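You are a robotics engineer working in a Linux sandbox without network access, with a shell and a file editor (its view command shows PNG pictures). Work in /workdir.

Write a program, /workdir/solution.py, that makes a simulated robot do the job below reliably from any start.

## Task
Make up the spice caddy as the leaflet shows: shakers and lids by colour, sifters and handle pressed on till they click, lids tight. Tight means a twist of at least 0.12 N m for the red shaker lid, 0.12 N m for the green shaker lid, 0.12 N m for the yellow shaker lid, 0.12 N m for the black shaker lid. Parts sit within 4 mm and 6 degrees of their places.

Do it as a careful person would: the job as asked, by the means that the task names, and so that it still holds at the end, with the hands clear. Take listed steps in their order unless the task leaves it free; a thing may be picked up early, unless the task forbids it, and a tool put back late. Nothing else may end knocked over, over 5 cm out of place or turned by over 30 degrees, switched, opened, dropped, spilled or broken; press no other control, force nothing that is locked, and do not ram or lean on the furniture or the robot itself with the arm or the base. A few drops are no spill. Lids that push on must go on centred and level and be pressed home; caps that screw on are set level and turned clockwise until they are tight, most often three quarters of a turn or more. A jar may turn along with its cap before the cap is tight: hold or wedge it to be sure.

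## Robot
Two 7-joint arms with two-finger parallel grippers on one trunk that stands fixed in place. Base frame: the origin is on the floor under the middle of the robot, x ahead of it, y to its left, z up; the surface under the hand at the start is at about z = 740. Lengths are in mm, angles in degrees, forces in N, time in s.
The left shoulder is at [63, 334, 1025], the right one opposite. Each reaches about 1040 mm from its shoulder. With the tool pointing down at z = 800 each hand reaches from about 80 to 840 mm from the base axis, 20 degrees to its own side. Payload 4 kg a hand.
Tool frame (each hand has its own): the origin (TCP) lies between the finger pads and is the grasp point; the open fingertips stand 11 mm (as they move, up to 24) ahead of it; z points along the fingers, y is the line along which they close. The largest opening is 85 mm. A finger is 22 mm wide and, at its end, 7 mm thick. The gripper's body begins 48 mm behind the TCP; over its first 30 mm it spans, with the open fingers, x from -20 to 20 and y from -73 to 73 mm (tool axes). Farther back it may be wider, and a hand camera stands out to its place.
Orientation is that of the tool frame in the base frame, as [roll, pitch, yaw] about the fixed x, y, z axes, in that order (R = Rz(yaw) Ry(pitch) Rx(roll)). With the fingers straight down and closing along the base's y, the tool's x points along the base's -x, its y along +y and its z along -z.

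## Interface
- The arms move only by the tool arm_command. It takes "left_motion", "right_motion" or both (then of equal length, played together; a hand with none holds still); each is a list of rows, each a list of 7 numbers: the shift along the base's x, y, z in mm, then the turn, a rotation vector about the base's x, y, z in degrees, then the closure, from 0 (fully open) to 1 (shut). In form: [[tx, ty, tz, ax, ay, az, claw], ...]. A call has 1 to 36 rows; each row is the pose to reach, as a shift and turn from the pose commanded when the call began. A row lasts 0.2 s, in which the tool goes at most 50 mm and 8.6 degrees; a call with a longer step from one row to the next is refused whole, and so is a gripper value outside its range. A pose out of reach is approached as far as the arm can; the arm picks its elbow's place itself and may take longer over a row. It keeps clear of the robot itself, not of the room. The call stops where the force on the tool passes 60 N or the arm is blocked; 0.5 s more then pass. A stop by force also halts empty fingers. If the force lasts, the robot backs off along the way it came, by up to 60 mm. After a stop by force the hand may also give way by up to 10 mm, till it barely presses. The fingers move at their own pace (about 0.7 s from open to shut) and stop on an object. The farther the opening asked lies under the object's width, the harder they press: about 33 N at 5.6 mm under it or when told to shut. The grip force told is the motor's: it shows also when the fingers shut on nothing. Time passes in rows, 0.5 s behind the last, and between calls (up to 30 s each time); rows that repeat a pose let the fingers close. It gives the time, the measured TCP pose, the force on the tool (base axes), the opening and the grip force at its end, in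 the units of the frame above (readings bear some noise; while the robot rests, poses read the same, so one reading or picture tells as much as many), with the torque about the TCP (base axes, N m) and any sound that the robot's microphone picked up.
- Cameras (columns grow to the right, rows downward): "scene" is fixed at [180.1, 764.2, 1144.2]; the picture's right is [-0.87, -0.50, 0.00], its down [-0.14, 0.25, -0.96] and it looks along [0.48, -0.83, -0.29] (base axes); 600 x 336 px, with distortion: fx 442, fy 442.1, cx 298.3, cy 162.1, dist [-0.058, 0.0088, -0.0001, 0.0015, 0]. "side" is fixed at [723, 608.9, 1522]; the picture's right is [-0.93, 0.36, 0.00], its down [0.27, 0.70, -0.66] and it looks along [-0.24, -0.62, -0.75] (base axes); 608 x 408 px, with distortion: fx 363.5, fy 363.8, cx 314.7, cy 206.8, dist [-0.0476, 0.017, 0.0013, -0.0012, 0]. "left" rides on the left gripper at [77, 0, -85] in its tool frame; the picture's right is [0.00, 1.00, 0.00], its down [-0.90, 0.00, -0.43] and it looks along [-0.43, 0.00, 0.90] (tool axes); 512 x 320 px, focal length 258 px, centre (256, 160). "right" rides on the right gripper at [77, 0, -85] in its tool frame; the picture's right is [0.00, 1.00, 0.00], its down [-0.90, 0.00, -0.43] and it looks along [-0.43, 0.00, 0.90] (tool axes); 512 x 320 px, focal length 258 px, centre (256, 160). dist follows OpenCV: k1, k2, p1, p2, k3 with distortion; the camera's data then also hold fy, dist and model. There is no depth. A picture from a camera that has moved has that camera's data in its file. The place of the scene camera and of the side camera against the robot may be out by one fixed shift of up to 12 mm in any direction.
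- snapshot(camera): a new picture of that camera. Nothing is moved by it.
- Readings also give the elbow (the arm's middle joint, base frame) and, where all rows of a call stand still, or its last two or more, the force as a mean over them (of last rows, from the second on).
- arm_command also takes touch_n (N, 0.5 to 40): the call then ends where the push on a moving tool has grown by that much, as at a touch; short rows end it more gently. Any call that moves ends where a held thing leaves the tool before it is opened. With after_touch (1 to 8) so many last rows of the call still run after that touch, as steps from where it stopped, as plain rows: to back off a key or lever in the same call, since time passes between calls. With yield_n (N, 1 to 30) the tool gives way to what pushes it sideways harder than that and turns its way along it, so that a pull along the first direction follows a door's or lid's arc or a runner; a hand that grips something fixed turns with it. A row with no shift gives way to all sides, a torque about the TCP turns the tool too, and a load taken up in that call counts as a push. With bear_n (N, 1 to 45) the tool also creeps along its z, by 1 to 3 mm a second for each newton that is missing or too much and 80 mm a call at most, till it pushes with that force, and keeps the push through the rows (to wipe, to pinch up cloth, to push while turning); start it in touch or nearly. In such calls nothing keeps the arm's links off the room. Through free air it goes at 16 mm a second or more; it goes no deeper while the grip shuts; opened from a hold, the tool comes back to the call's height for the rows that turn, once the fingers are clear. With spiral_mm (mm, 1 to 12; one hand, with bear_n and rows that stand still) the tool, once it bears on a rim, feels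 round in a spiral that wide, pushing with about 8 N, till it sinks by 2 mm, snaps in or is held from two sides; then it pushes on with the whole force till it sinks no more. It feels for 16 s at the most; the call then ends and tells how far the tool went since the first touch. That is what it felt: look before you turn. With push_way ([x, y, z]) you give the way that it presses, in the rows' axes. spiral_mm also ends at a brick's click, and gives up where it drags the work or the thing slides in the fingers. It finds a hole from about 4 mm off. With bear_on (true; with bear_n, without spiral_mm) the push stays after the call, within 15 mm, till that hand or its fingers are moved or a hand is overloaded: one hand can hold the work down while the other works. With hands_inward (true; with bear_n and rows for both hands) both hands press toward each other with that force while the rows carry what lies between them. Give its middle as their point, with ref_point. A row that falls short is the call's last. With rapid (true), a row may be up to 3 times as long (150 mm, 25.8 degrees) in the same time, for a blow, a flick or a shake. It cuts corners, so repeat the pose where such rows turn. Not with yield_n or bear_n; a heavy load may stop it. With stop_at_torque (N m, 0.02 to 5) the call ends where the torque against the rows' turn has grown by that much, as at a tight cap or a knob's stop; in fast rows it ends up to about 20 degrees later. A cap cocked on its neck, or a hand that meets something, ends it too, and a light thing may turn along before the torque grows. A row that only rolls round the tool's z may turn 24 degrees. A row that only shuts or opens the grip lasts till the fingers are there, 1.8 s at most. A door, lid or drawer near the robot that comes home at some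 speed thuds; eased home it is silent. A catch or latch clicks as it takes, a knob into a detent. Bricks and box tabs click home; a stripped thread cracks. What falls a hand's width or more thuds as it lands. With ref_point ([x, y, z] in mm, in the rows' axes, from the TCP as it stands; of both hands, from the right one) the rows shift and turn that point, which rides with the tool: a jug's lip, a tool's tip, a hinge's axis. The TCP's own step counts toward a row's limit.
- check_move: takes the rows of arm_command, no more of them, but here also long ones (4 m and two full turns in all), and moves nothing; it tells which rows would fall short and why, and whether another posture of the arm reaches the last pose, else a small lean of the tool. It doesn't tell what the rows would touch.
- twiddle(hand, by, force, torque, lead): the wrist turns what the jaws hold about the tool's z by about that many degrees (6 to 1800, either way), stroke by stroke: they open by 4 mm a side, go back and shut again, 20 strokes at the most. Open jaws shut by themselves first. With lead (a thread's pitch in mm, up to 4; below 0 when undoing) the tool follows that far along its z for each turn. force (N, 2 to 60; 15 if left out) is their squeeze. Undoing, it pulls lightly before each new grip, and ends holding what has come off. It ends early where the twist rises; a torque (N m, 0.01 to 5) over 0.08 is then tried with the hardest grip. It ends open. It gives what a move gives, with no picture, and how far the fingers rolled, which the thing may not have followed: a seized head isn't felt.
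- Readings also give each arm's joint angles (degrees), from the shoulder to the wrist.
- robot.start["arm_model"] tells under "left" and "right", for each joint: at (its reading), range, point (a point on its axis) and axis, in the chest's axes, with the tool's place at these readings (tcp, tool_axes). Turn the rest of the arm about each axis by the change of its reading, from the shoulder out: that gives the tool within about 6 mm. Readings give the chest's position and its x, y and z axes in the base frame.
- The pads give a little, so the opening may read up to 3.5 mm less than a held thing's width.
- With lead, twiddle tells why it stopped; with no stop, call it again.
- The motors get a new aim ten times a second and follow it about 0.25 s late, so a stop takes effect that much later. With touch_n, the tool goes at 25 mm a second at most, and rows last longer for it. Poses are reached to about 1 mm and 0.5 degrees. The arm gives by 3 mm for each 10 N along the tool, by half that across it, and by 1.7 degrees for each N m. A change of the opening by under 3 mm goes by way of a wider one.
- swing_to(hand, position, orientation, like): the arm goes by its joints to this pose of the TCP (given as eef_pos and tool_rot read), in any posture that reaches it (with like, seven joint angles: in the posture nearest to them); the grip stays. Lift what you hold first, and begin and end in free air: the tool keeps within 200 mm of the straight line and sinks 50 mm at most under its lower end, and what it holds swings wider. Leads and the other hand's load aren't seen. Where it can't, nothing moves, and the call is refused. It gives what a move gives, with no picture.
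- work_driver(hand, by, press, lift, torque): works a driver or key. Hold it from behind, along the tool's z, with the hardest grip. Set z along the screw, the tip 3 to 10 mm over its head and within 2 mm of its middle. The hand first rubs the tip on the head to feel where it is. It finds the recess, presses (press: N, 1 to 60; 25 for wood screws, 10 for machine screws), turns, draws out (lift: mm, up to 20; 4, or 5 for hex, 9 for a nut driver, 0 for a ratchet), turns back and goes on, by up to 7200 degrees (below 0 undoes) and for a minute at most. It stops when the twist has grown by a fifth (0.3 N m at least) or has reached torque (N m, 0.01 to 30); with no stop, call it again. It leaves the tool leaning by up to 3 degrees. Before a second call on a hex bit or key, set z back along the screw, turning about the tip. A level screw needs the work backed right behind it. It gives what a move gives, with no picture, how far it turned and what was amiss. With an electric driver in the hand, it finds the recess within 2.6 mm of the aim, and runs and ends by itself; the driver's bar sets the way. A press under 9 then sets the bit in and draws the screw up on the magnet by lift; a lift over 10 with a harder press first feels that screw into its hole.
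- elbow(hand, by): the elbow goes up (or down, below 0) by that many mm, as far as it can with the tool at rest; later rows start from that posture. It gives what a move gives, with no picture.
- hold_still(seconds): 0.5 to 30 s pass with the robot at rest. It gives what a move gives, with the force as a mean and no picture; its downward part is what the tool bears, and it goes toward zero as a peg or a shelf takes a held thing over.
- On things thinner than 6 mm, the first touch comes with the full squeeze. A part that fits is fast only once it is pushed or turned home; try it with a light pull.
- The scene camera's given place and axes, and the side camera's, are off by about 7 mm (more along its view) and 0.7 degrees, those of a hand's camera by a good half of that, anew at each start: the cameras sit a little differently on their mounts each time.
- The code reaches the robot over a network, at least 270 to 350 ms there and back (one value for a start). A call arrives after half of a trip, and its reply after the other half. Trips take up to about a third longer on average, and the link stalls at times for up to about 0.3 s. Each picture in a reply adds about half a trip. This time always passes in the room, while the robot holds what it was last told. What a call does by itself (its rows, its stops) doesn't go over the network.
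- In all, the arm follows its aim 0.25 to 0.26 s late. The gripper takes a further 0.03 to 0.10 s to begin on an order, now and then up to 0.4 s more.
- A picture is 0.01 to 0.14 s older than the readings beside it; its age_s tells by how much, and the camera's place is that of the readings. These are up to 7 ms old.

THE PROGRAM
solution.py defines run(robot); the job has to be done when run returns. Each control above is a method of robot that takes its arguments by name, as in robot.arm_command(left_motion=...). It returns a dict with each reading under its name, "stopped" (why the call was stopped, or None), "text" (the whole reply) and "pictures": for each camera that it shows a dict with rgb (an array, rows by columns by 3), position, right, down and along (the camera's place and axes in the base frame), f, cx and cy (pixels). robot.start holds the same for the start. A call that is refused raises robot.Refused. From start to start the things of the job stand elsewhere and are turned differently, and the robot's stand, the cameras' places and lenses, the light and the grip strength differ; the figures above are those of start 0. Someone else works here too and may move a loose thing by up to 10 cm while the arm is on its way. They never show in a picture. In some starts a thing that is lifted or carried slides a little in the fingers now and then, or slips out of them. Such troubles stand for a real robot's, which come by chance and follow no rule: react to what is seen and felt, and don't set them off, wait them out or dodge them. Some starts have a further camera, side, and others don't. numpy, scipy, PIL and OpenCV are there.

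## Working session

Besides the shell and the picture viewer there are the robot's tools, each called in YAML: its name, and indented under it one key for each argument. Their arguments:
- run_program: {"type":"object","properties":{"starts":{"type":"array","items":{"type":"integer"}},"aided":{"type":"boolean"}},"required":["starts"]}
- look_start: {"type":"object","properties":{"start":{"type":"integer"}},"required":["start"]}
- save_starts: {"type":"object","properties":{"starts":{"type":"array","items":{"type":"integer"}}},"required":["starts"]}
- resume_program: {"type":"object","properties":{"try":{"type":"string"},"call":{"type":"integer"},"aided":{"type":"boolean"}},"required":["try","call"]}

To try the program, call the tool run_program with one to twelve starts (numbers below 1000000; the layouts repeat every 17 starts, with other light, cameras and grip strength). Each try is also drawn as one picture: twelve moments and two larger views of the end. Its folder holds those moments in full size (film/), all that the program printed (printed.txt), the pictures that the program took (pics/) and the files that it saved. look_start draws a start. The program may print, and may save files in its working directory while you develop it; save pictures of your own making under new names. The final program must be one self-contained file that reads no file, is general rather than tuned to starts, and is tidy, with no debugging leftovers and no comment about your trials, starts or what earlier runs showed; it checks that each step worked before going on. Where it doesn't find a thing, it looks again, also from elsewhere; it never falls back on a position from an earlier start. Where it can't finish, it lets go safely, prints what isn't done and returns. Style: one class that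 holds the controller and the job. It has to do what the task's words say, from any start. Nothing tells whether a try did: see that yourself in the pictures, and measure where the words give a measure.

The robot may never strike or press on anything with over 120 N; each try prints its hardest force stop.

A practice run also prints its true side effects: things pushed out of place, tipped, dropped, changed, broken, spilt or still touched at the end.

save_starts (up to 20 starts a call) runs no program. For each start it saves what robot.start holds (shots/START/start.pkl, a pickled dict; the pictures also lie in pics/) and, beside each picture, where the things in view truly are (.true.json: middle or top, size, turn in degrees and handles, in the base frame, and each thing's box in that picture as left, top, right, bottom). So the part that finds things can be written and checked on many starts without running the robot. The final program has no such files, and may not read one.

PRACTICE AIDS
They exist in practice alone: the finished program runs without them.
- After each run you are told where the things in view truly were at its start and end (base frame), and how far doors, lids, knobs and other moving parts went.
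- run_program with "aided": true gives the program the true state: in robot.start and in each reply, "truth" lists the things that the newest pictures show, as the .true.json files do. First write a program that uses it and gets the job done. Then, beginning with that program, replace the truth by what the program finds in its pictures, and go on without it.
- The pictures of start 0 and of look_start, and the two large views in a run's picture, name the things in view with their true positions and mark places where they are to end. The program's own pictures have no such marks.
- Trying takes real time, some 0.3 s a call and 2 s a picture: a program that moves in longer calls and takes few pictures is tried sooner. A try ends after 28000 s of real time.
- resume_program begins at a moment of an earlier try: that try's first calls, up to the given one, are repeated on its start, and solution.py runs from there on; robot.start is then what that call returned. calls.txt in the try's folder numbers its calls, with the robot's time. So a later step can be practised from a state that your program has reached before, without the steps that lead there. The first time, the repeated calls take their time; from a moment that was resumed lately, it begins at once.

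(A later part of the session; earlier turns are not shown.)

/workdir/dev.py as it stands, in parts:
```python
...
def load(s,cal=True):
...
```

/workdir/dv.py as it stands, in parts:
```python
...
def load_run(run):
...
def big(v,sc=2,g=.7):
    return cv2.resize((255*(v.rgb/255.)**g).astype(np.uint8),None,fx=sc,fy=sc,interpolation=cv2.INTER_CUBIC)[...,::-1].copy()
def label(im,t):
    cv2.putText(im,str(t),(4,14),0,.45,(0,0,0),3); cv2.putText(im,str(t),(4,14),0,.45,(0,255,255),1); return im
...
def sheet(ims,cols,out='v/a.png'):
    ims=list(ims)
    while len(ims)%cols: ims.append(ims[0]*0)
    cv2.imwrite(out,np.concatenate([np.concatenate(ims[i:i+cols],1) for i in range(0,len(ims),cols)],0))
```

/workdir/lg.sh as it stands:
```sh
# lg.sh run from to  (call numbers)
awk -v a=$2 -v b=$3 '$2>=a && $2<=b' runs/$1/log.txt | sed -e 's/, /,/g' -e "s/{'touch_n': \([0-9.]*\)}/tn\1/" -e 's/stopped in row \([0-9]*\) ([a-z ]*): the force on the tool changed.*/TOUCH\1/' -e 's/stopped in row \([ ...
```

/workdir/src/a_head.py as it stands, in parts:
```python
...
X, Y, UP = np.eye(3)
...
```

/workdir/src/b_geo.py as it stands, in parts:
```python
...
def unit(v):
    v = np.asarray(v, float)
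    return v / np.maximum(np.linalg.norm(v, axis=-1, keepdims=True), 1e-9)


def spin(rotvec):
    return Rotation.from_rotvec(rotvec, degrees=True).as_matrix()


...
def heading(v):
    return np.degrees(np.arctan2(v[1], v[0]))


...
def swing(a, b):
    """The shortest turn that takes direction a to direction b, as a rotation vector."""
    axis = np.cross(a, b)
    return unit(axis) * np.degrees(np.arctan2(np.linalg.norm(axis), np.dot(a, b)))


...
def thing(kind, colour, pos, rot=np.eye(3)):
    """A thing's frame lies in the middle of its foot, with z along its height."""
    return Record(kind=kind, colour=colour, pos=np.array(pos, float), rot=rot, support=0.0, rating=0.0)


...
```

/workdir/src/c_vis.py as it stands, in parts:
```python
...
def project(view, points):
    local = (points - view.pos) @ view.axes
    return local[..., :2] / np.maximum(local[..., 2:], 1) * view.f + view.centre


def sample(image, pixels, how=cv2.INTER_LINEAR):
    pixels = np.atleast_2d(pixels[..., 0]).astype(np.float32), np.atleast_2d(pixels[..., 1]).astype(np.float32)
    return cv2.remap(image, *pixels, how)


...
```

View /workdir/v/a.png

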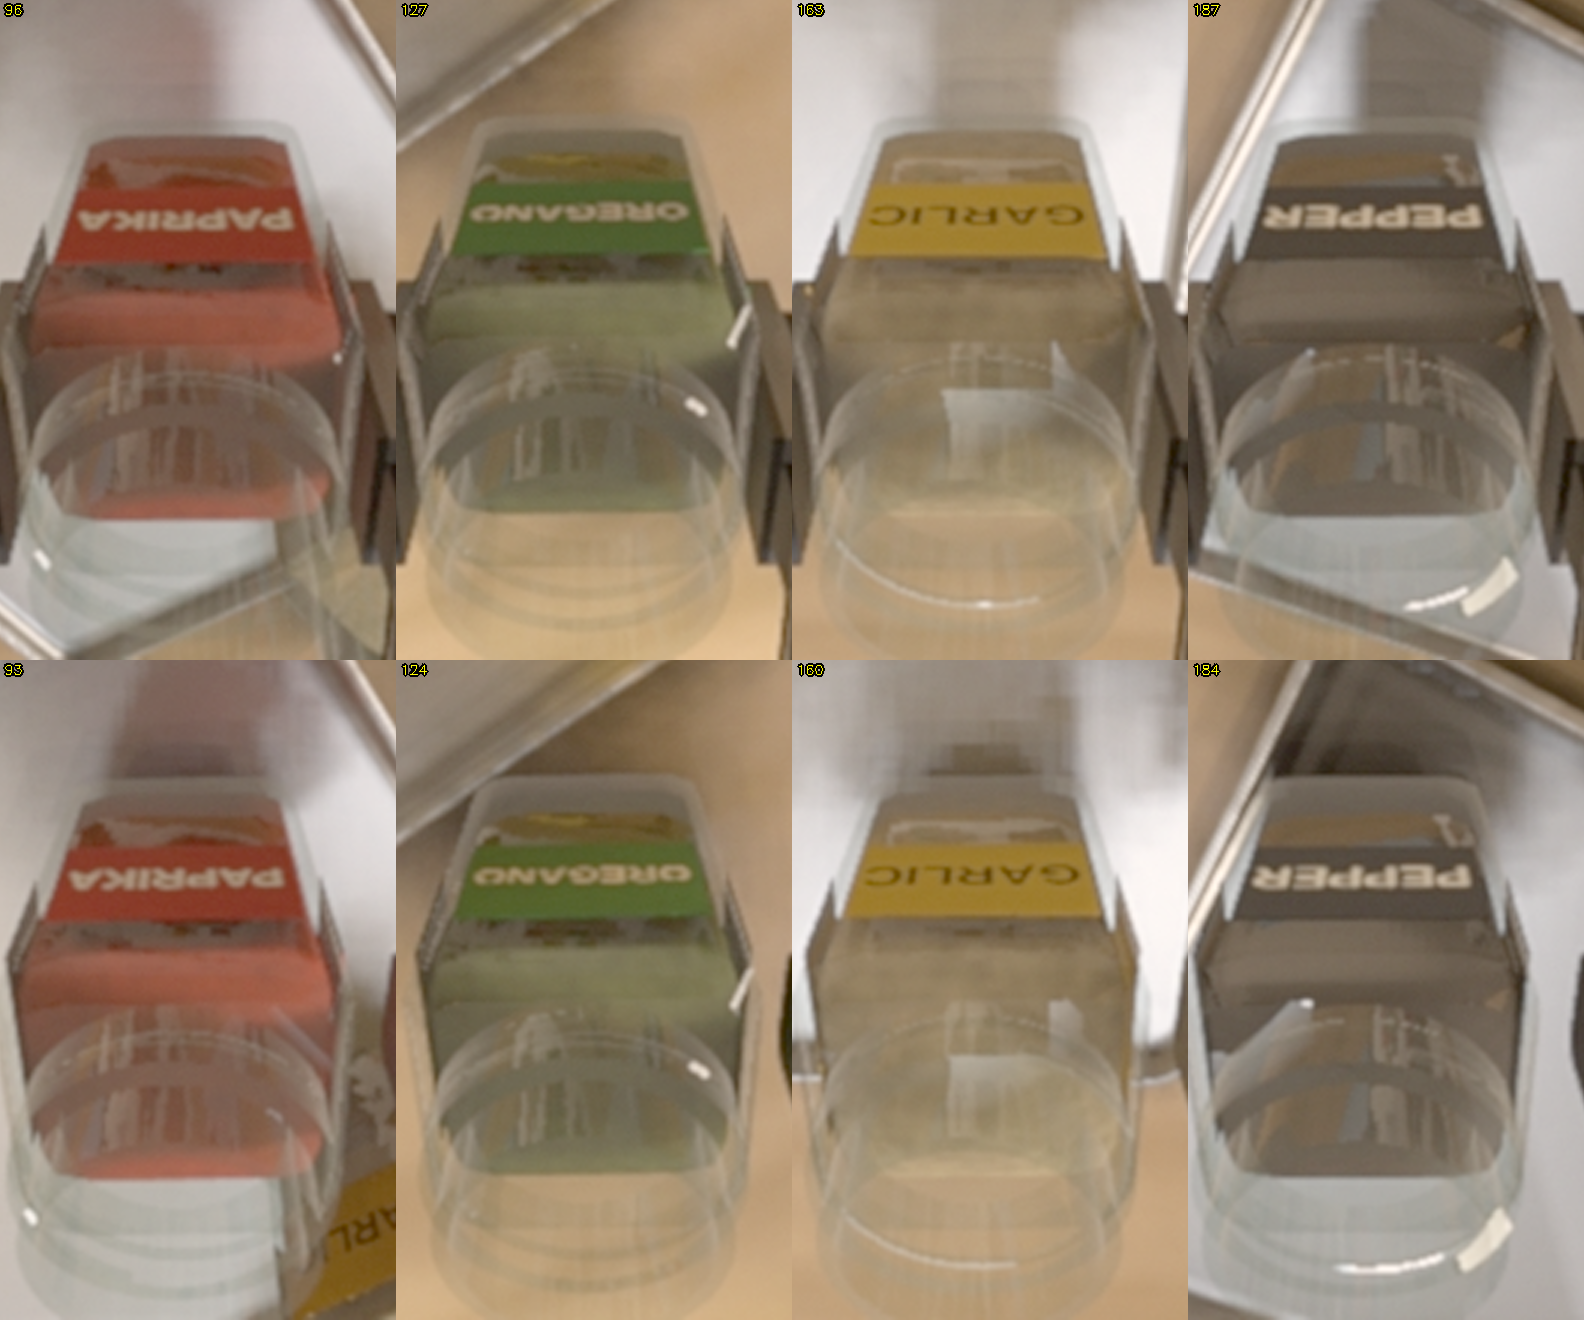

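```bash
cd /workdir && ls data; python3 -c "
import pickle
d=pickle.load(open('data/19.pkl','rb'))
for t in d['things']:
    if any(w in t['name'] for w in ('paprika','handle','red','caddy')): print(t)
"; sh lg.sh 008_start6 150 192 190
```

```text
17.pkl
18.pkl
19.pkl
20.pkl
21.pkl
22.pkl
24.pkl
25.pkl
26.pkl
28.pkl
30.pkl
32.pkl
33.pkl
{'name': 'caddy leaflet', 'centre': [904.0, 96.0, 873.0], 'size': [420.0, 193.0, 265.0], 'yaw': -89.0, 'tilt': 0, 'foot_top_z': [740.0, 1005.0]}
{'name': 'spice caddy', 'centre': [654.0, 76.0, 757.0], 'size': [180.0, 180.0, 34.0], 'yaw': -90.0, 'tilt': 0, 'foot_top_z': [740.0, 774.0]}
{'name': 'paprika shaker', 'centre': [691.0, 294.0, 788.0], 'size': [46.0, 46.0, 88.0], 'yaw': -119.0, 'tilt': 0, 'foot_top_z': [744.0, 832.0]}
{'name': 'red shaker lid', 'centre': [688.0, -208.0, 756.0], 'size': [47.0, 47.0, 25.0], 'yaw': 91.0, 'tilt': 0, 'foot_top_z': [744.0, 769.0]}
{'name': 'caddy handle', 'centre': [608.0, -393.0, 758.0], 'size': [30.0, 30.0, 145.0], 'yaw': 69.0, 'tilt': 93, 'foot_top_z': [737.0, 779.0]}
366 150 l [493.7,-36.8,884.3] [-179.6,0.3,-9.7] F [-0.1,-0.7,-0.6] T 0.02 w 58.4 
366 151 settle caddy None [546,0,740] z[0,0,1] y-10.2 s0.95 r0.37 d [0.2,-0.1,0] -0.2
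366 151 settle shaker green [492.4,-37.3,748.1] z[0,0,1] y-9.4 s0.79 r0.13 d [-0.1,-0.2,0.1] 0.9
366 151 == fit_shaker yellow
366 151 plan shaker [537.4,169.3,801] yaw -182 lean 0 open 64 room 9.0 worth 16.0
366 151 plan shaker [537.4,169.3,801] yaw -182 lean 0 open 64 room 9.0 worth 16.0
370 152 l [538.2,169.8,885.1] [179.9,-0.1,-2.3] F [0.1,0.3,-0.2] T 0.0 w 64.5 
372 153 l [535.9,169.2,859.7] [179.9,0,-2.3] F [0,0.9,0.1] T 0.01 w 64.5 tn6
372 154 settle shaker yellow [537.3,169.6,740.1] z[0,0,1] y-2.8 s0.84 r0.33 d [-0.2,0.3,0.1] -0.7
372 154 plan shaker [537.3,169.6,801.1] yaw -183 lean 0 open 64 room 9.0 worth 16.0
375 155 l [538.2,168.8,850.3] [179.9,0.1,-2.9] F [-0.3,-0.3,0.1] T -0.04 w 64.5 
377 156 l [536.5,169.6,849.2] [179.9,0.1,-2.9] F [-0.2,-0.5,-0.2] T 0.0 w 64.5 
379 157 l [537.9,170.2,851.1] [-179.8,-0.4,-2.4] F [0.7,0.1,0.1] T 0.02 w 64.5 
380 158 l [536.8,169.7,848.5] [179.9,0.1,-2.9] F [0.2,-0.8,0.1] T -0.03 w 64.5 
386 159 l [537.8,169,801.3] [179.9,0.1,-2.9] F [-0.2,-0.3,0.3] T 0.02 w 64.5 tn4
388 160 l [537.4,170,801.4] [179.9,0.1,-2.9] F [-0.1,-0.8,-0.3] T -0.02 w 64.5 
388 161 settle shaker yellow [537.8,169.5,740] z[0,0,1] y-3.2 s0.79 r0.34 d [0.5,-0.1,0] -0.4
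390 162 l [537.3,169.9,801.4] [179.9,0.1,-2.9] F [0.4,-0.1,0] T 0.0 w 45.9 
393 163 l [536.8,170,829.4] [179.9,0,-2.9] F [0,-0.6,-1.4] T -0.04 w 45.9 
393 164 in_hand shaker yellow [536.8,169.7,768.4] z[0.009,0,1] y-2.9 s0.79 r0.25 tool [0,0.1,61] d [-0.1,0.2,-0.4] [0,-0.6,0]
396 165 l [536,170,913] [-179.8,-0.2,-2.9] F [0.5,-0.6,-0.4] T 0.0 w 0.0  LEFT7
396 165 == recover
398 166 l [536,170,913] [-179.8,-0.2,-2.9] F [-0.5,1.3,0.3] T 0.0 w 11.9 
398 166 == fit_shaker yellow
398 166 == find_again left shaker yellow
400 167 l [536.3,170.2,980.5] [-179.8,-0.2,-2.9] F [-0.8,0.6,0.2] T 0.01 w 11.9 
404 168 l [599.6,38.9,979.4] [-179.9,0.1,-90.1] F [-0.8,0,0.8] T 0.0 w 85.4 
407 170 l [599.3,201.8,980.5] [179.8,-0.2,-90.1] F [0.1,0,0.4] T -0.02 w 85.4 
410 172 l [599.9,358.7,980.5] [-179.7,0,-89.7] F [0,-0.8,-0.7] T 0.01 w 85.4 
411 173 l [600.2,360.3,979.9] [179.8,-0.2,-90.2] F [0.1,-0.2,-0.2] T -0.02 w 85.4 tn6
414 175 l [600,499.9,979.3] [-179.9,0.3,-89.8] F [0.5,0.6,-0.6] T -0.02 w 85.4 
418 177 l [401.2,479.2,979.8] [179.8,0.2,-89.8] F [0.5,-0.2,-0.7] T -0.01 w 85.4 
422 178 r [600.3,-39.3,981] [-179.9,0.1,90.2] F [0,-0.3,0.4] T -0.01 w 85.0 
425 180 r [600.6,-189.2,981.3] [180,-0.1,89.7] F [-0.7,0.3,0.5] T 0.0 w 85.0 
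426 181 r [600,-190.9,979.3] [180,-0.1,90.2] F [0,0.9,0.1] T 0.02 w 85.0 tn6
430 183 r [598.9,-340.9,979.1] [180,-0.1,90.2] F [1.1,-1.8,0.2] T 0.01 w 85.0 
432 185 r [600,-349.3,980.8] [-180,22.2,89.7] F [-0.2,0.1,0.1] T 0.02 w 85.0 
436 187 r [399.6,-338.5,979.1] [179.7,0,89.9] F [-0.5,-0.2,0.5] T 0.02 w 85.0 
438 188 r [400,-341.1,980.1] [179.8,0,89.9] F [0.4,-0.2,-0.6] T -0.02 w 85.0 tn6
438 188 == recover
438 188 == fit_shaker black
438 188 plan shaker [802.1,412.3,801] yaw -193 lean 8 open 64 room 9.0 worth 10.0
438 188 plan shaker [802.1,412.3,801] yaw -193 lean 8 open 64 room 9.0 worth 10.0
441 189 l [766.8,409.7,978.2] [-179.8,-8.2,-13.3] F [0,0.4,0.3] T -0.02 w 64.4 
444 190 l [801,411.3,886.3] [-179.8,-8.2,-13.3] F [-0.2,0,-0.2] T 0.01 w 64.4 
446 191 l [801,412.5,861.4] [179.8,-7.8,-12.7] F [-0.1,-0.3,1] T 0.01 w 64.4 tn6
446 192 settle shaker black [801.2,411.2,740] z[0,0,1] y-8.6 s0.72 r0.57 d [-0.9,-1.1,0] 4.4
446 192 plan shaker [801.2,411.2,801] yaw -189 lean 8 open 64 room 9.0 worth 10.0
```

```bash
cd /workdir && cat > t5.py <<'EOF'
exec(open('dv.py').read())
def logged(run,word):
    out=[]
    for l in open(f'runs/{run}/log.txt'):
        m=re.match(r'(\d+) (\d+) (%s) (\w+) (\w+) (\[.*?\]) z(\[.*?\]) y(\S+) s(\S+) r(\S+)'%word,l)
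        if m:
            z=unit(ast.literal_eval(m[7])); R=spin(swing(UP,z))@spin(UP*float(m[8]))
            t=thing(m[4],None if m[5]=='None' else m[5],ast.literal_eval(m[6]),R); t.support=float(m[9]); t.rating=float(m[10]); out.append((int(m[2]),t))
    return out
if __name__=='__main__':
    V,R=load_run('008_start15'); L=dict(logged('008_start15','settle')); L.update(logged('008_start15','in_hand'))
    ims=[]
    for n,k in ((96,96),(127,127),(163,163),(184,184)):
        v=V[n]; t=L[k]; eye=(v.pos-t.pos)@t.rot; q=round(heading(eye)/90); Rf=t.rot@spin(UP*90*q)
        for depth in (23.2,20.9):
            g=np.stack(np.meshgrid(np.arange(-26,26,.125),np.arange(72,-6,-.125)),-1)
            P=t.pos+np.dstack([np.full(g.shape[:2],depth),g])@Rf.T
            im=sample(v.rgb,project(v,P),cv2.INTER_CUBIC); im=(255*(im/255.)**.6).astype(np.uint8)[...,::-1].copy()
            for z in range(0,71,5): cv2.line(im,(0,(72-z)*8),(12 if z%10 else 24,(72-z)*8),(255,255,0)); 
            for y in range(-25,26,5): cv2.line(im,((y+26)*8,0),((y+26)*8,12),(255,255,0))
            ims.append(im)
    sheet(ims[::2]+ims[1::2],4)
EOF
python3 t5.py
```

```text
(no output)
```

View /workdir/v/a.png

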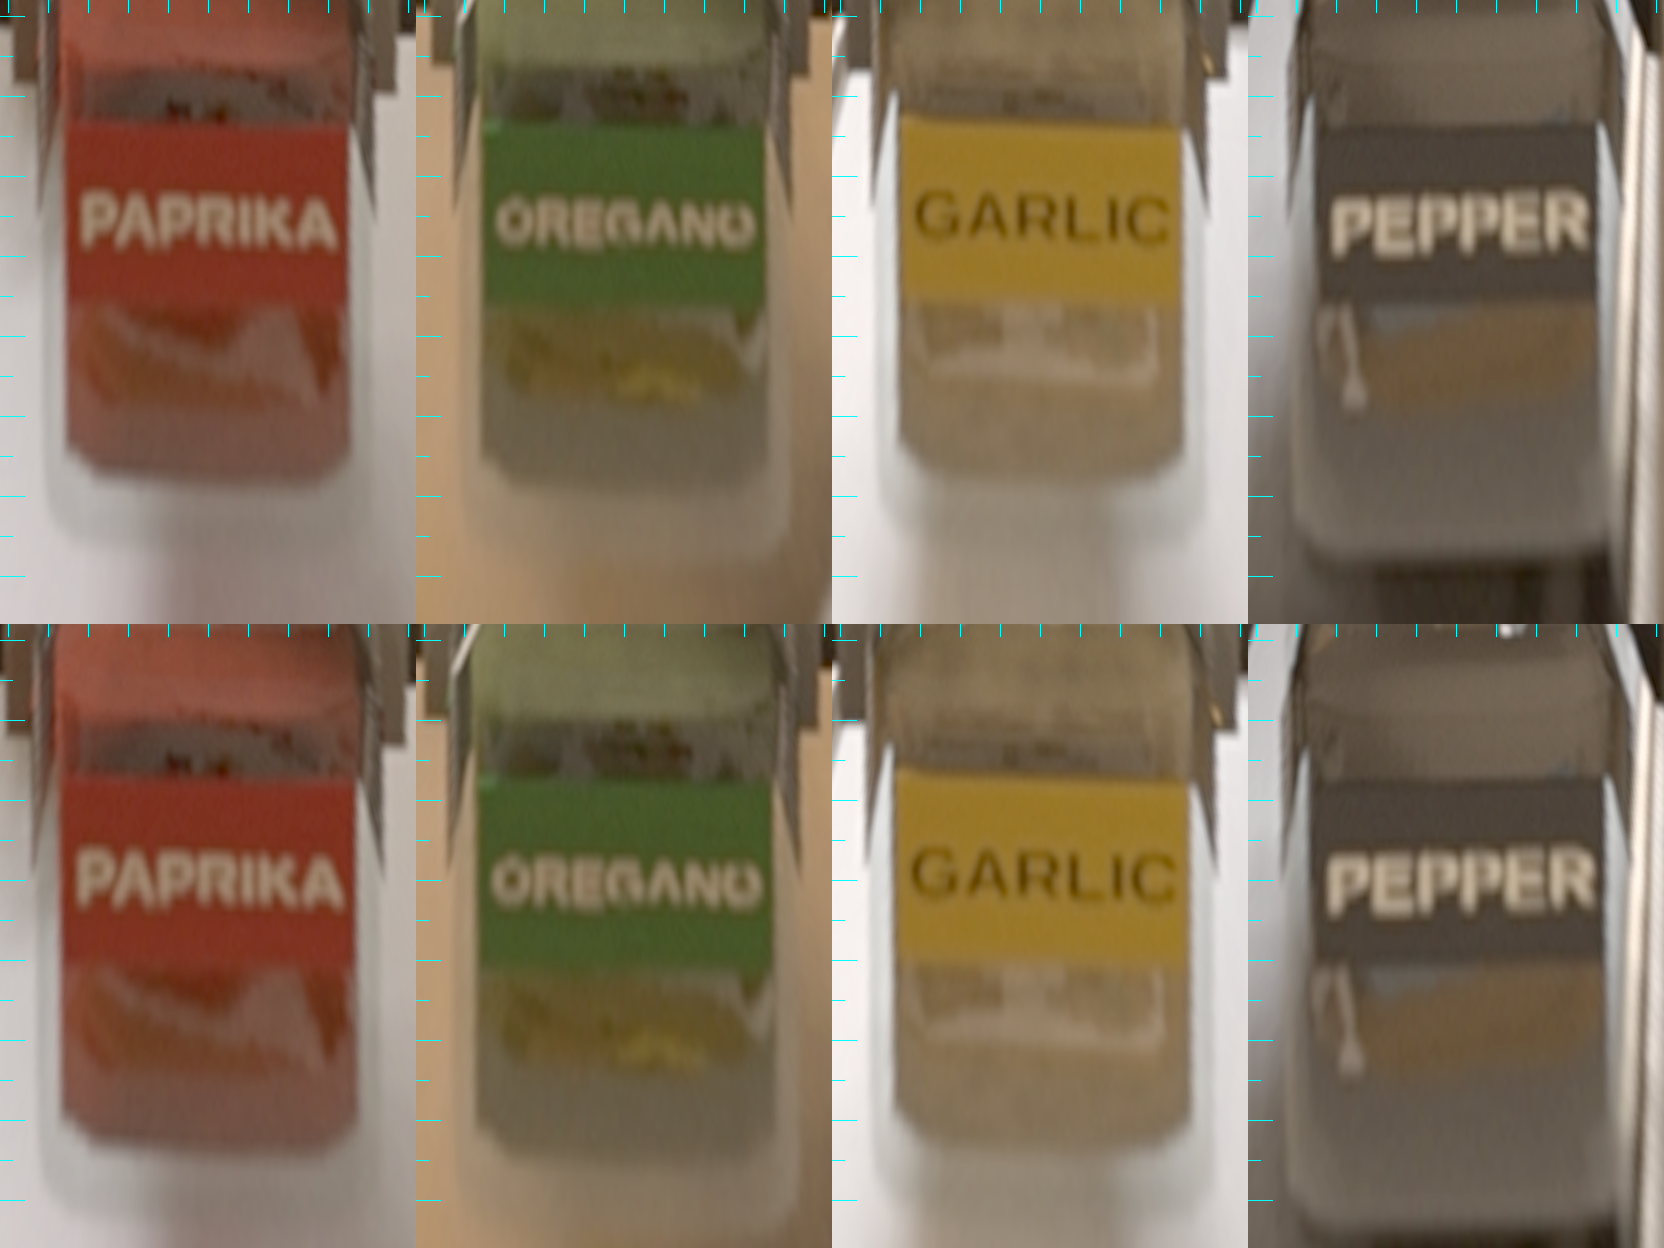

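```bash
cd /workdir && python3 -c "
exec(open('dv.py').read())
V,R=load_run('008_start6')
W,_=load_run('008_start15')
print([n for n in W if 920<n<1030]); print([n for n in V if 160<n<190])
sheet([label(big(V[n],1),n) for n in (169,171,174)]+[label(big(W[n],1),n) for n in (502,927,1022)]+[label(big(W[n],1),n) for n in W if 510<n<542][:6],3)
"; sh lg.sh 008_start15 498 541 150 | grep -v "^[0-9]* [0-9]* r "
```

```text
[927, 930, 933, 937, 940, 943, 947, 950, 953, 957, 960, 962, 966, 969, 971, 975, 978, 980, 984, 987, 989, 993, 996, 998, 1002, 1005, 1008, 1012, 1015, 1018, 1022, 1025, 1027]
[161, 164, 169, 171, 174, 176, 179, 182, 184, 186]
1032 498 l [400,479.2,980] [179.8,-0.1,-90.1] F [0.3,-0.1,-0.3] T 0.0 w 73.3 
1032 498 == fit_sifter red
1032 498 plan sifter [549.4,-300.4,769] yaw -210 lean 0 open 50 room 6.3 worth 12.6
1032 498 plan sifter [560.7,-354.7,769] yaw -105 lean 0 open 50 room 6.3 worth 12.4
1032 498 plan sifter [549.5,-240.3,769] yaw -180 lean 0 open 50 room 6.3 worth 12.6
1032 498 plan sifter [549.4,-180.6,769] yaw -120 lean 0 open 50 room 6.3 worth 12.6
1032 498 plan sifter [549.5,-240.3,769] yaw -180 lean 0 open 50 room 6.3 worth 12.6
1041 502 settle sifter None [555.3,-239.7,744] z[0,0,1] y-0.0 s0.06 r0.01 d [5.8,0.6,0] -0.0
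1041 502 == find_again right sifter
1054 508 plan sifter [604.5,-235.7,769] yaw -165 lean 0 open 50 room 6.3 worth 12.6
1062 512 settle sifter None [604.5,-235.4,744.1] z[0,0,1] y-0.0 s0.72 r0.70 d [-0.1,0.3,0.1] -0.0
1062 512 plan sifter [604.5,-235.4,769.1] yaw -165 lean 0 open 50 room 6.3 worth 12.6
1074 519 settle sifter None [604.8,-235.5,744] z[0,0,1] y-0.0 s0.66 r0.61 d [0.3,-0.1,0] 0.0
1078 522 in_hand sifter None [603.7,-235.6,771.5] z[0,0,1] y-0.0 s0.75 r0.64 tool [0,0.2,25.8] d [-0.3,0.2,-0.3] [0,0.1,0]
1084 525 in_hand sifter None [499.1,64,849.2] z[0.002,0.001,1] y-41.5 s0.71 r0.64 tool [0.3,0.4,25.6] d [0.3,0.2,-0.2] [0,-0.1,0]
1084 525 settle caddy None [535.5,9.3,740] z[0,0,1] y-10.4 s0.77 r0.21 d [-0.5,-1.4,0] 0.9
1116 541 settle caddy None [535.4,9.4,740] z[0,0,1] y-10.5 s0.78 r0.25 d [-0.2,0,0] -0.0
1116 541 settle sifter red [499.1,63.9,829.2] z[0,0,1] y-10.5 s0.88 r0.75 d [0.6,0.9,0.7] -0.0
1116 541 == fit_sifter green
1116 541 plan sifter [549.4,-300.4,769] yaw -210 lean 0 open 50 room 6.3 worth 12.6
1116 541 plan sifter [560.7,-354.7,769] yaw -105 lean 0 open 50 room 6.3 worth 12.4
1116 541 plan sifter [549.4,-180.6,769] yaw -120 lean 0 open 50 room 6.3 worth 12.6
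1116 541 plan sifter [549.4,-300.4,769] yaw -210 lean 0 open 50 room 6.3 worth 12.6
```

View /workdir/v/a.png

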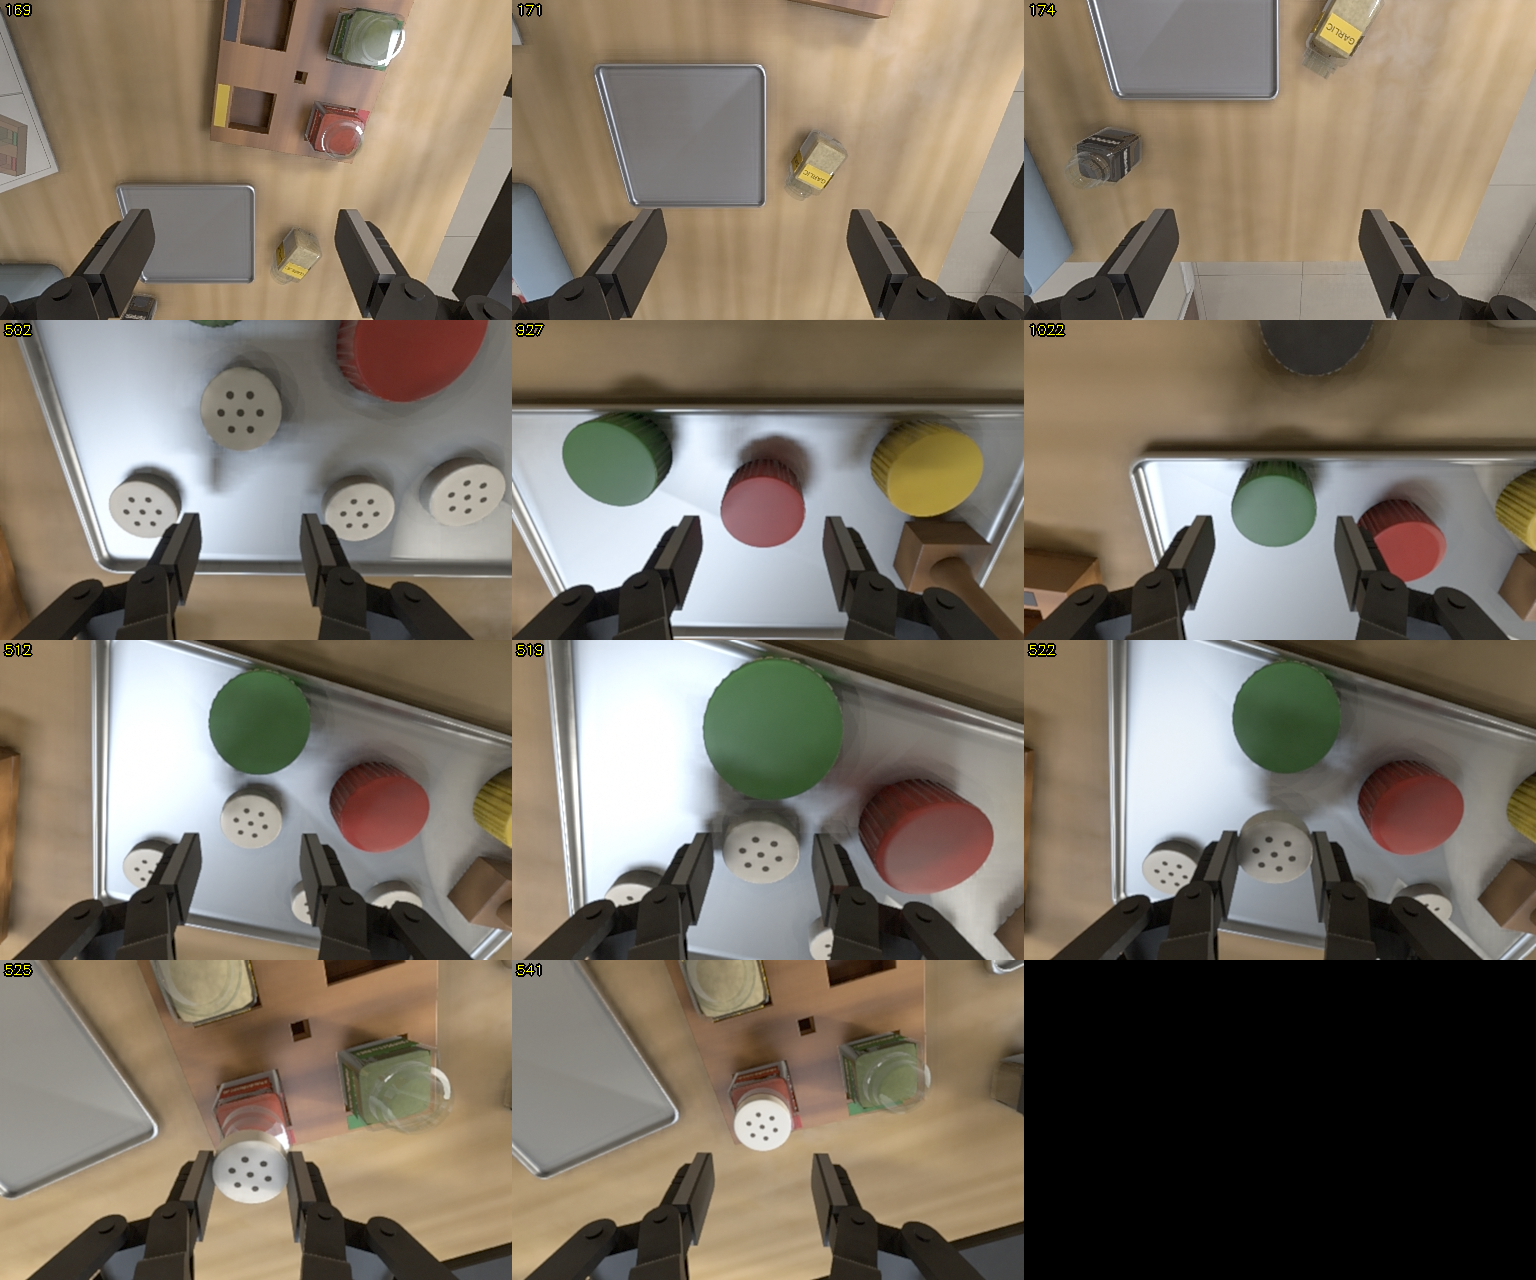

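```bash
cd /workdir && cat runs/008_start6/printed.txt | cut -c1-250 | tail -12; grep "== " runs/008_start6/log.txt | tail -22 | tr '\n' ';'; echo; grep -n "twidd" runs/008_start6/log.txt | cut -c1-330; n=$(grep "== fit_handle" runs/008_start15/log.txt | cut -d' ' -f2); sh lg.sh 008_start15 1318 1400 140
```

```text
fit_shaker('yellow',): the left hand was stopped: stopped in row 7 (left hand): the held thing left the tool; the commanded pose is now the measured one
fit_shaker('yellow',): the yellow shaker is not to be seen
fit_sifter('yellow',): the sifter does not click
fit_sifter('yellow',): the sifter does not click
fit_lid('red',): the fingers do not get round the lid
fit_lid('red',): the fingers do not get round the lid
fit_lid('yellow',): the lid does not come tight
fit_lid('yellow',): the yellow lid is not to be seen
fit_lid('black',): the fingers do not get round the lid
fit_lid('black',): the fingers do not get round the lid
fitted 8 t 2118.2 calls 944 real 1798
1606 730 == recover;1606 730 == fit_lid green;1694 759 == fit_lid yellow;1766 790 == recover;1768 791 == fit_lid yellow;1768 791 == find_again right lid yellow;1811 816 == recover;1811 816 == fit_lid black;1822 820 == find_again right lid black;1846 830 == find_again right lid black;1868 839 == find_again right lid black;1892 849 == find_again right lid black;1915 858 == find_again right lid black;1929 864 == recover;1929 864 == fit_lid black;1939 868 == find_again right lid black;1963 878 == find_again right lid black;1987 888 == find_again right lid black;2011 898 == find_again right lid black;2035 908 == find_again right lid black;2048 913 == recover;2048 913 == fit_handle;
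843:  1692 757 twidd r [492.4, -36.5, 845.0] [179.7, 0.6, -93.0] F [0.4, 0.0, -0.6] T -0.01 w 69.7 {'by': 720, 'force': 20, 'torque': 0.2, 'lead': 3} fingers rolled: 342.0 stopped: the twist at the wrist rose to the torque asked for
882:  1766 790 twidd r [602.1, 34.4, 848.9] [179.9, -0.2, 121.8] F [-0.6, -0.3, 0.3] T 0.02 w 0.0 {'by': 720, 'force': 20, 'torque': 0.2, 'lead': 3} fingers rolled: 0.0 stopped: the jaws are shut, and hold nothing
2740 1318 r [534.4,10.9,915.3] [-179.8,0.1,34.6] F [-0.4,0.1,0.4] T -0.02 w 29.6 
2742 1319 r [534.5,9.4,915.2] [-179.7,0.6,34.6] F [0.4,-0.4,-0.2] T -0.01 w 29.6 
2743 1320 r [534.8,8.9,914.4] [-179.3,0,35.1] F [-0.9,0.2,0.7] T 0.0 w 29.6 
2745 1321 r [534.5,10.4,915.5] [-179.8,0.6,34.6] F [-0.1,-0.2,0.1] T 0.01 w 29.6 
2747 1322 r [535,9.8,915.4] [-179.3,0,34.6] F [-0.1,0.7,-0.6] T 0.03 w 29.6 
2749 1323 r [534.9,8.5,916.2] [-179.7,0,34.6] F [-0.2,-0.5,-0.3] T -0.02 w 29.6 
2751 1324 r [534.8,9.9,914.6] [-179.2,0.6,34.5] F [0.9,-0.4,-0.1] T 0.01 w 29.6 
2752 1325 r [535.1,9.8,915.6] [-179.7,0,34.5] F [-0.7,-0.5,0.2] T -0.01 w 29.6 
2759 1326 r [534.6,9.8,891.4] [-179.7,0.1,35] F [0,-0.7,0.3] T 0.03 w 29.6 tn4 TOUCH28
2762 1327 r [535,9.4,890.2] [-179.7,0.3,35] F [-0.2,0.6,1.9] T 0.03 w 29.6 tn15.0 heard: snap TOUCH13
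2764 1328 r [535,9.4,890.2] [-179.7,0.3,34.5] F [-0.5,-0.4,0.1] T -0.02 w 50.7 
2767 1329 r [534.5,9.5,940.4] [-179.7,0.3,34.5] F [0,0.1,-0.5] T 0.01 w 50.7 
2767 1330 settle caddy None [535.5,9.4,740] z[0,0,1] y-10.3 s0.81 r0.44 d [0.4,-0.1,0] 0.1
2767 1330 settle handle None [535.3,9.7,754] z[0.001,0.001,1] y-10.3 s0.70 r0.43 d [-0.2,0.3,2] -0.0
2769 1331 r [534.3,9.6,980.7] [-179.7,0.3,34.5] F [-1.2,-0.4,-0.3] T -0.01 w 50.7 
2772 1332 r [399.4,-339.8,979.7] [-179.8,-0.3,90.1] F [0.1,0.3,0.1] T 0.02 w 50.7 
```

```bash
cd /workdir && sh lg.sh 008_start15 525 541 140; python3 -c "
import pickle
R=pickle.load(open('runs/008_start6/replies.pkl','rb'))
seen=set()
for n,k,o in R:
    if isinstance(o,str): print('REF',o); continue
    for l in o['text'].split('\n'):
        key=''.join(c for c in l if not c.isdigit())[:40]
        if ':' in l and l.split(':')[0].startswith(('left_','right_','t','chest')): continue
        if key not in seen: seen.add(key); print(n,'|',l[:420])
" | head -30
```

```text
1084 525 in_hand sifter None [499.1,64,849.2] z[0.002,0.001,1] y-41.5 s0.71 r0.64 tool [0.3,0.4,25.6] d [0.3,0.2,-0.2] [0,-0.1,0]
1084 525 settle caddy None [535.5,9.3,740] z[0,0,1] y-10.4 s0.77 r0.21 d [-0.5,-1.4,0] 0.9
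1086 526 r [499.8,64,865.9] [179.9,0.1,-25.8] F [0.3,0.5,-0.9] T 0.03 w 37.8 tn6
1088 527 r [498.6,62.9,863.9] [179.9,0.1,-25.3] F [0.1,-0.1,0.2] T -0.02 w 37.8 
1090 528 r [499.1,64.2,865.6] [179.9,0.1,-25.3] F [0.7,-0.6,-0.3] T -0.01 w 37.8 
1092 529 r [498.5,63.6,865.6] [-179.7,-0.1,-25.3] F [-0.8,-0.8,0.5] T -0.01 w 37.8 
1094 530 r [498.8,63.6,864.6] [179.9,0.1,-25.3] F [0.5,-0.2,0.1] T 0.0 w 37.8 
1096 531 r [497.7,62.8,864.4] [179.9,0.1,-25.8] F [-0.6,0.3,-0.5] T -0.01 w 37.8 
1098 532 r [498.9,63,865.4] [179.9,0.1,-25.3] F [0,-0.2,1.2] T -0.01 w 37.8 
1099 533 r [498.2,64,865.6] [-179.7,-0.2,-25.3] F [0.6,0.1,0.1] T 0.03 w 37.8 
1101 534 r [499.6,63.6,865.4] [179.9,0.1,-25.8] F [0.5,0.2,-0.4] T 0.0 w 37.8 
1103 535 r [498.4,62.8,865.4] [179.9,0.1,-25.3] F [0.2,-0.8,-0.8] T 0.0 w 37.8 
1105 536 r [498.2,64.6,865.1] [179.9,0.1,-25.3] F [-0.7,-0.1,-0.2] T -0.01 w 37.8 
1109 537 r [498.7,64.4,855.2] [-179.9,0.1,-25.3] F [-1.4,-0.1,1.2] T 0.01 w 37.8 tn10.0 TOUCH19
1112 538 r [498.2,64,853.9] [-179.7,0,-25.8] F [-0.4,0,-1.5] T 0.02 w 37.8 tn10.0 heard: snap TOUCH9
1113 539 r [497.7,63.9,854.4] [-179.6,0,-25.8] F [-0.5,-0.8,0.1] T 0.02 w 49.6 
1116 540 r [497.5,62.9,903.8] [-179.6,0,-25.8] F [0,1.2,0] T 0.01 w 49.6 
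1116 541 settle caddy None [535.4,9.4,740] z[0,0,1] y-10.5 s0.78 r0.25 d [-0.2,0,0] -0.0
1116 541 settle sifter red [499.1,63.9,829.2] z[0,0,1] y-10.5 s0.88 r0.75 d [0.6,0.9,0.7] -0.0
1116 541 == fit_sifter green
1116 541 plan sifter [549.4,-300.4,769] yaw -210 lean 0 open 50 room 6.3 worth 12.6
1116 541 plan sifter [560.7,-354.7,769] yaw -105 lean 0 open 50 room 6.3 worth 12.4
1116 541 plan sifter [549.4,-180.6,769] yaw -120 lean 0 open 50 room 6.3 worth 12.6
1116 541 plan sifter [549.4,-300.4,769] yaw -210 lean 0 open 50 room 6.3 worth 12.6
arm_command | left joints allow a turn about the tool's z of: [130.0, -260.0]
snapshot | taken
arm_command | right joints allow a turn about the tool's z of: [260.0, -130.0]
arm_command | stopped in row 17 (left hand): the force on the tool changed by as much as was asked; the commanded pose now lies on the row's line, as far along as the tool got
arm_command | stopped in row 7 (left hand): the held thing left the tool; the commanded pose is now the measured one
arm_command | heard: snap
arm_command | stopped in row 18 (right hand): the force on the tool changed by as much as was asked; the commanded pose now lies on the row's line, as far along as the tool got
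twiddle | fingers rolled: 342.0
twiddle | strokes: 4
twiddle | stopped: the twist at the wrist rose to the torque asked for
twiddle | stopped: the jaws are shut, and hold nothing
```

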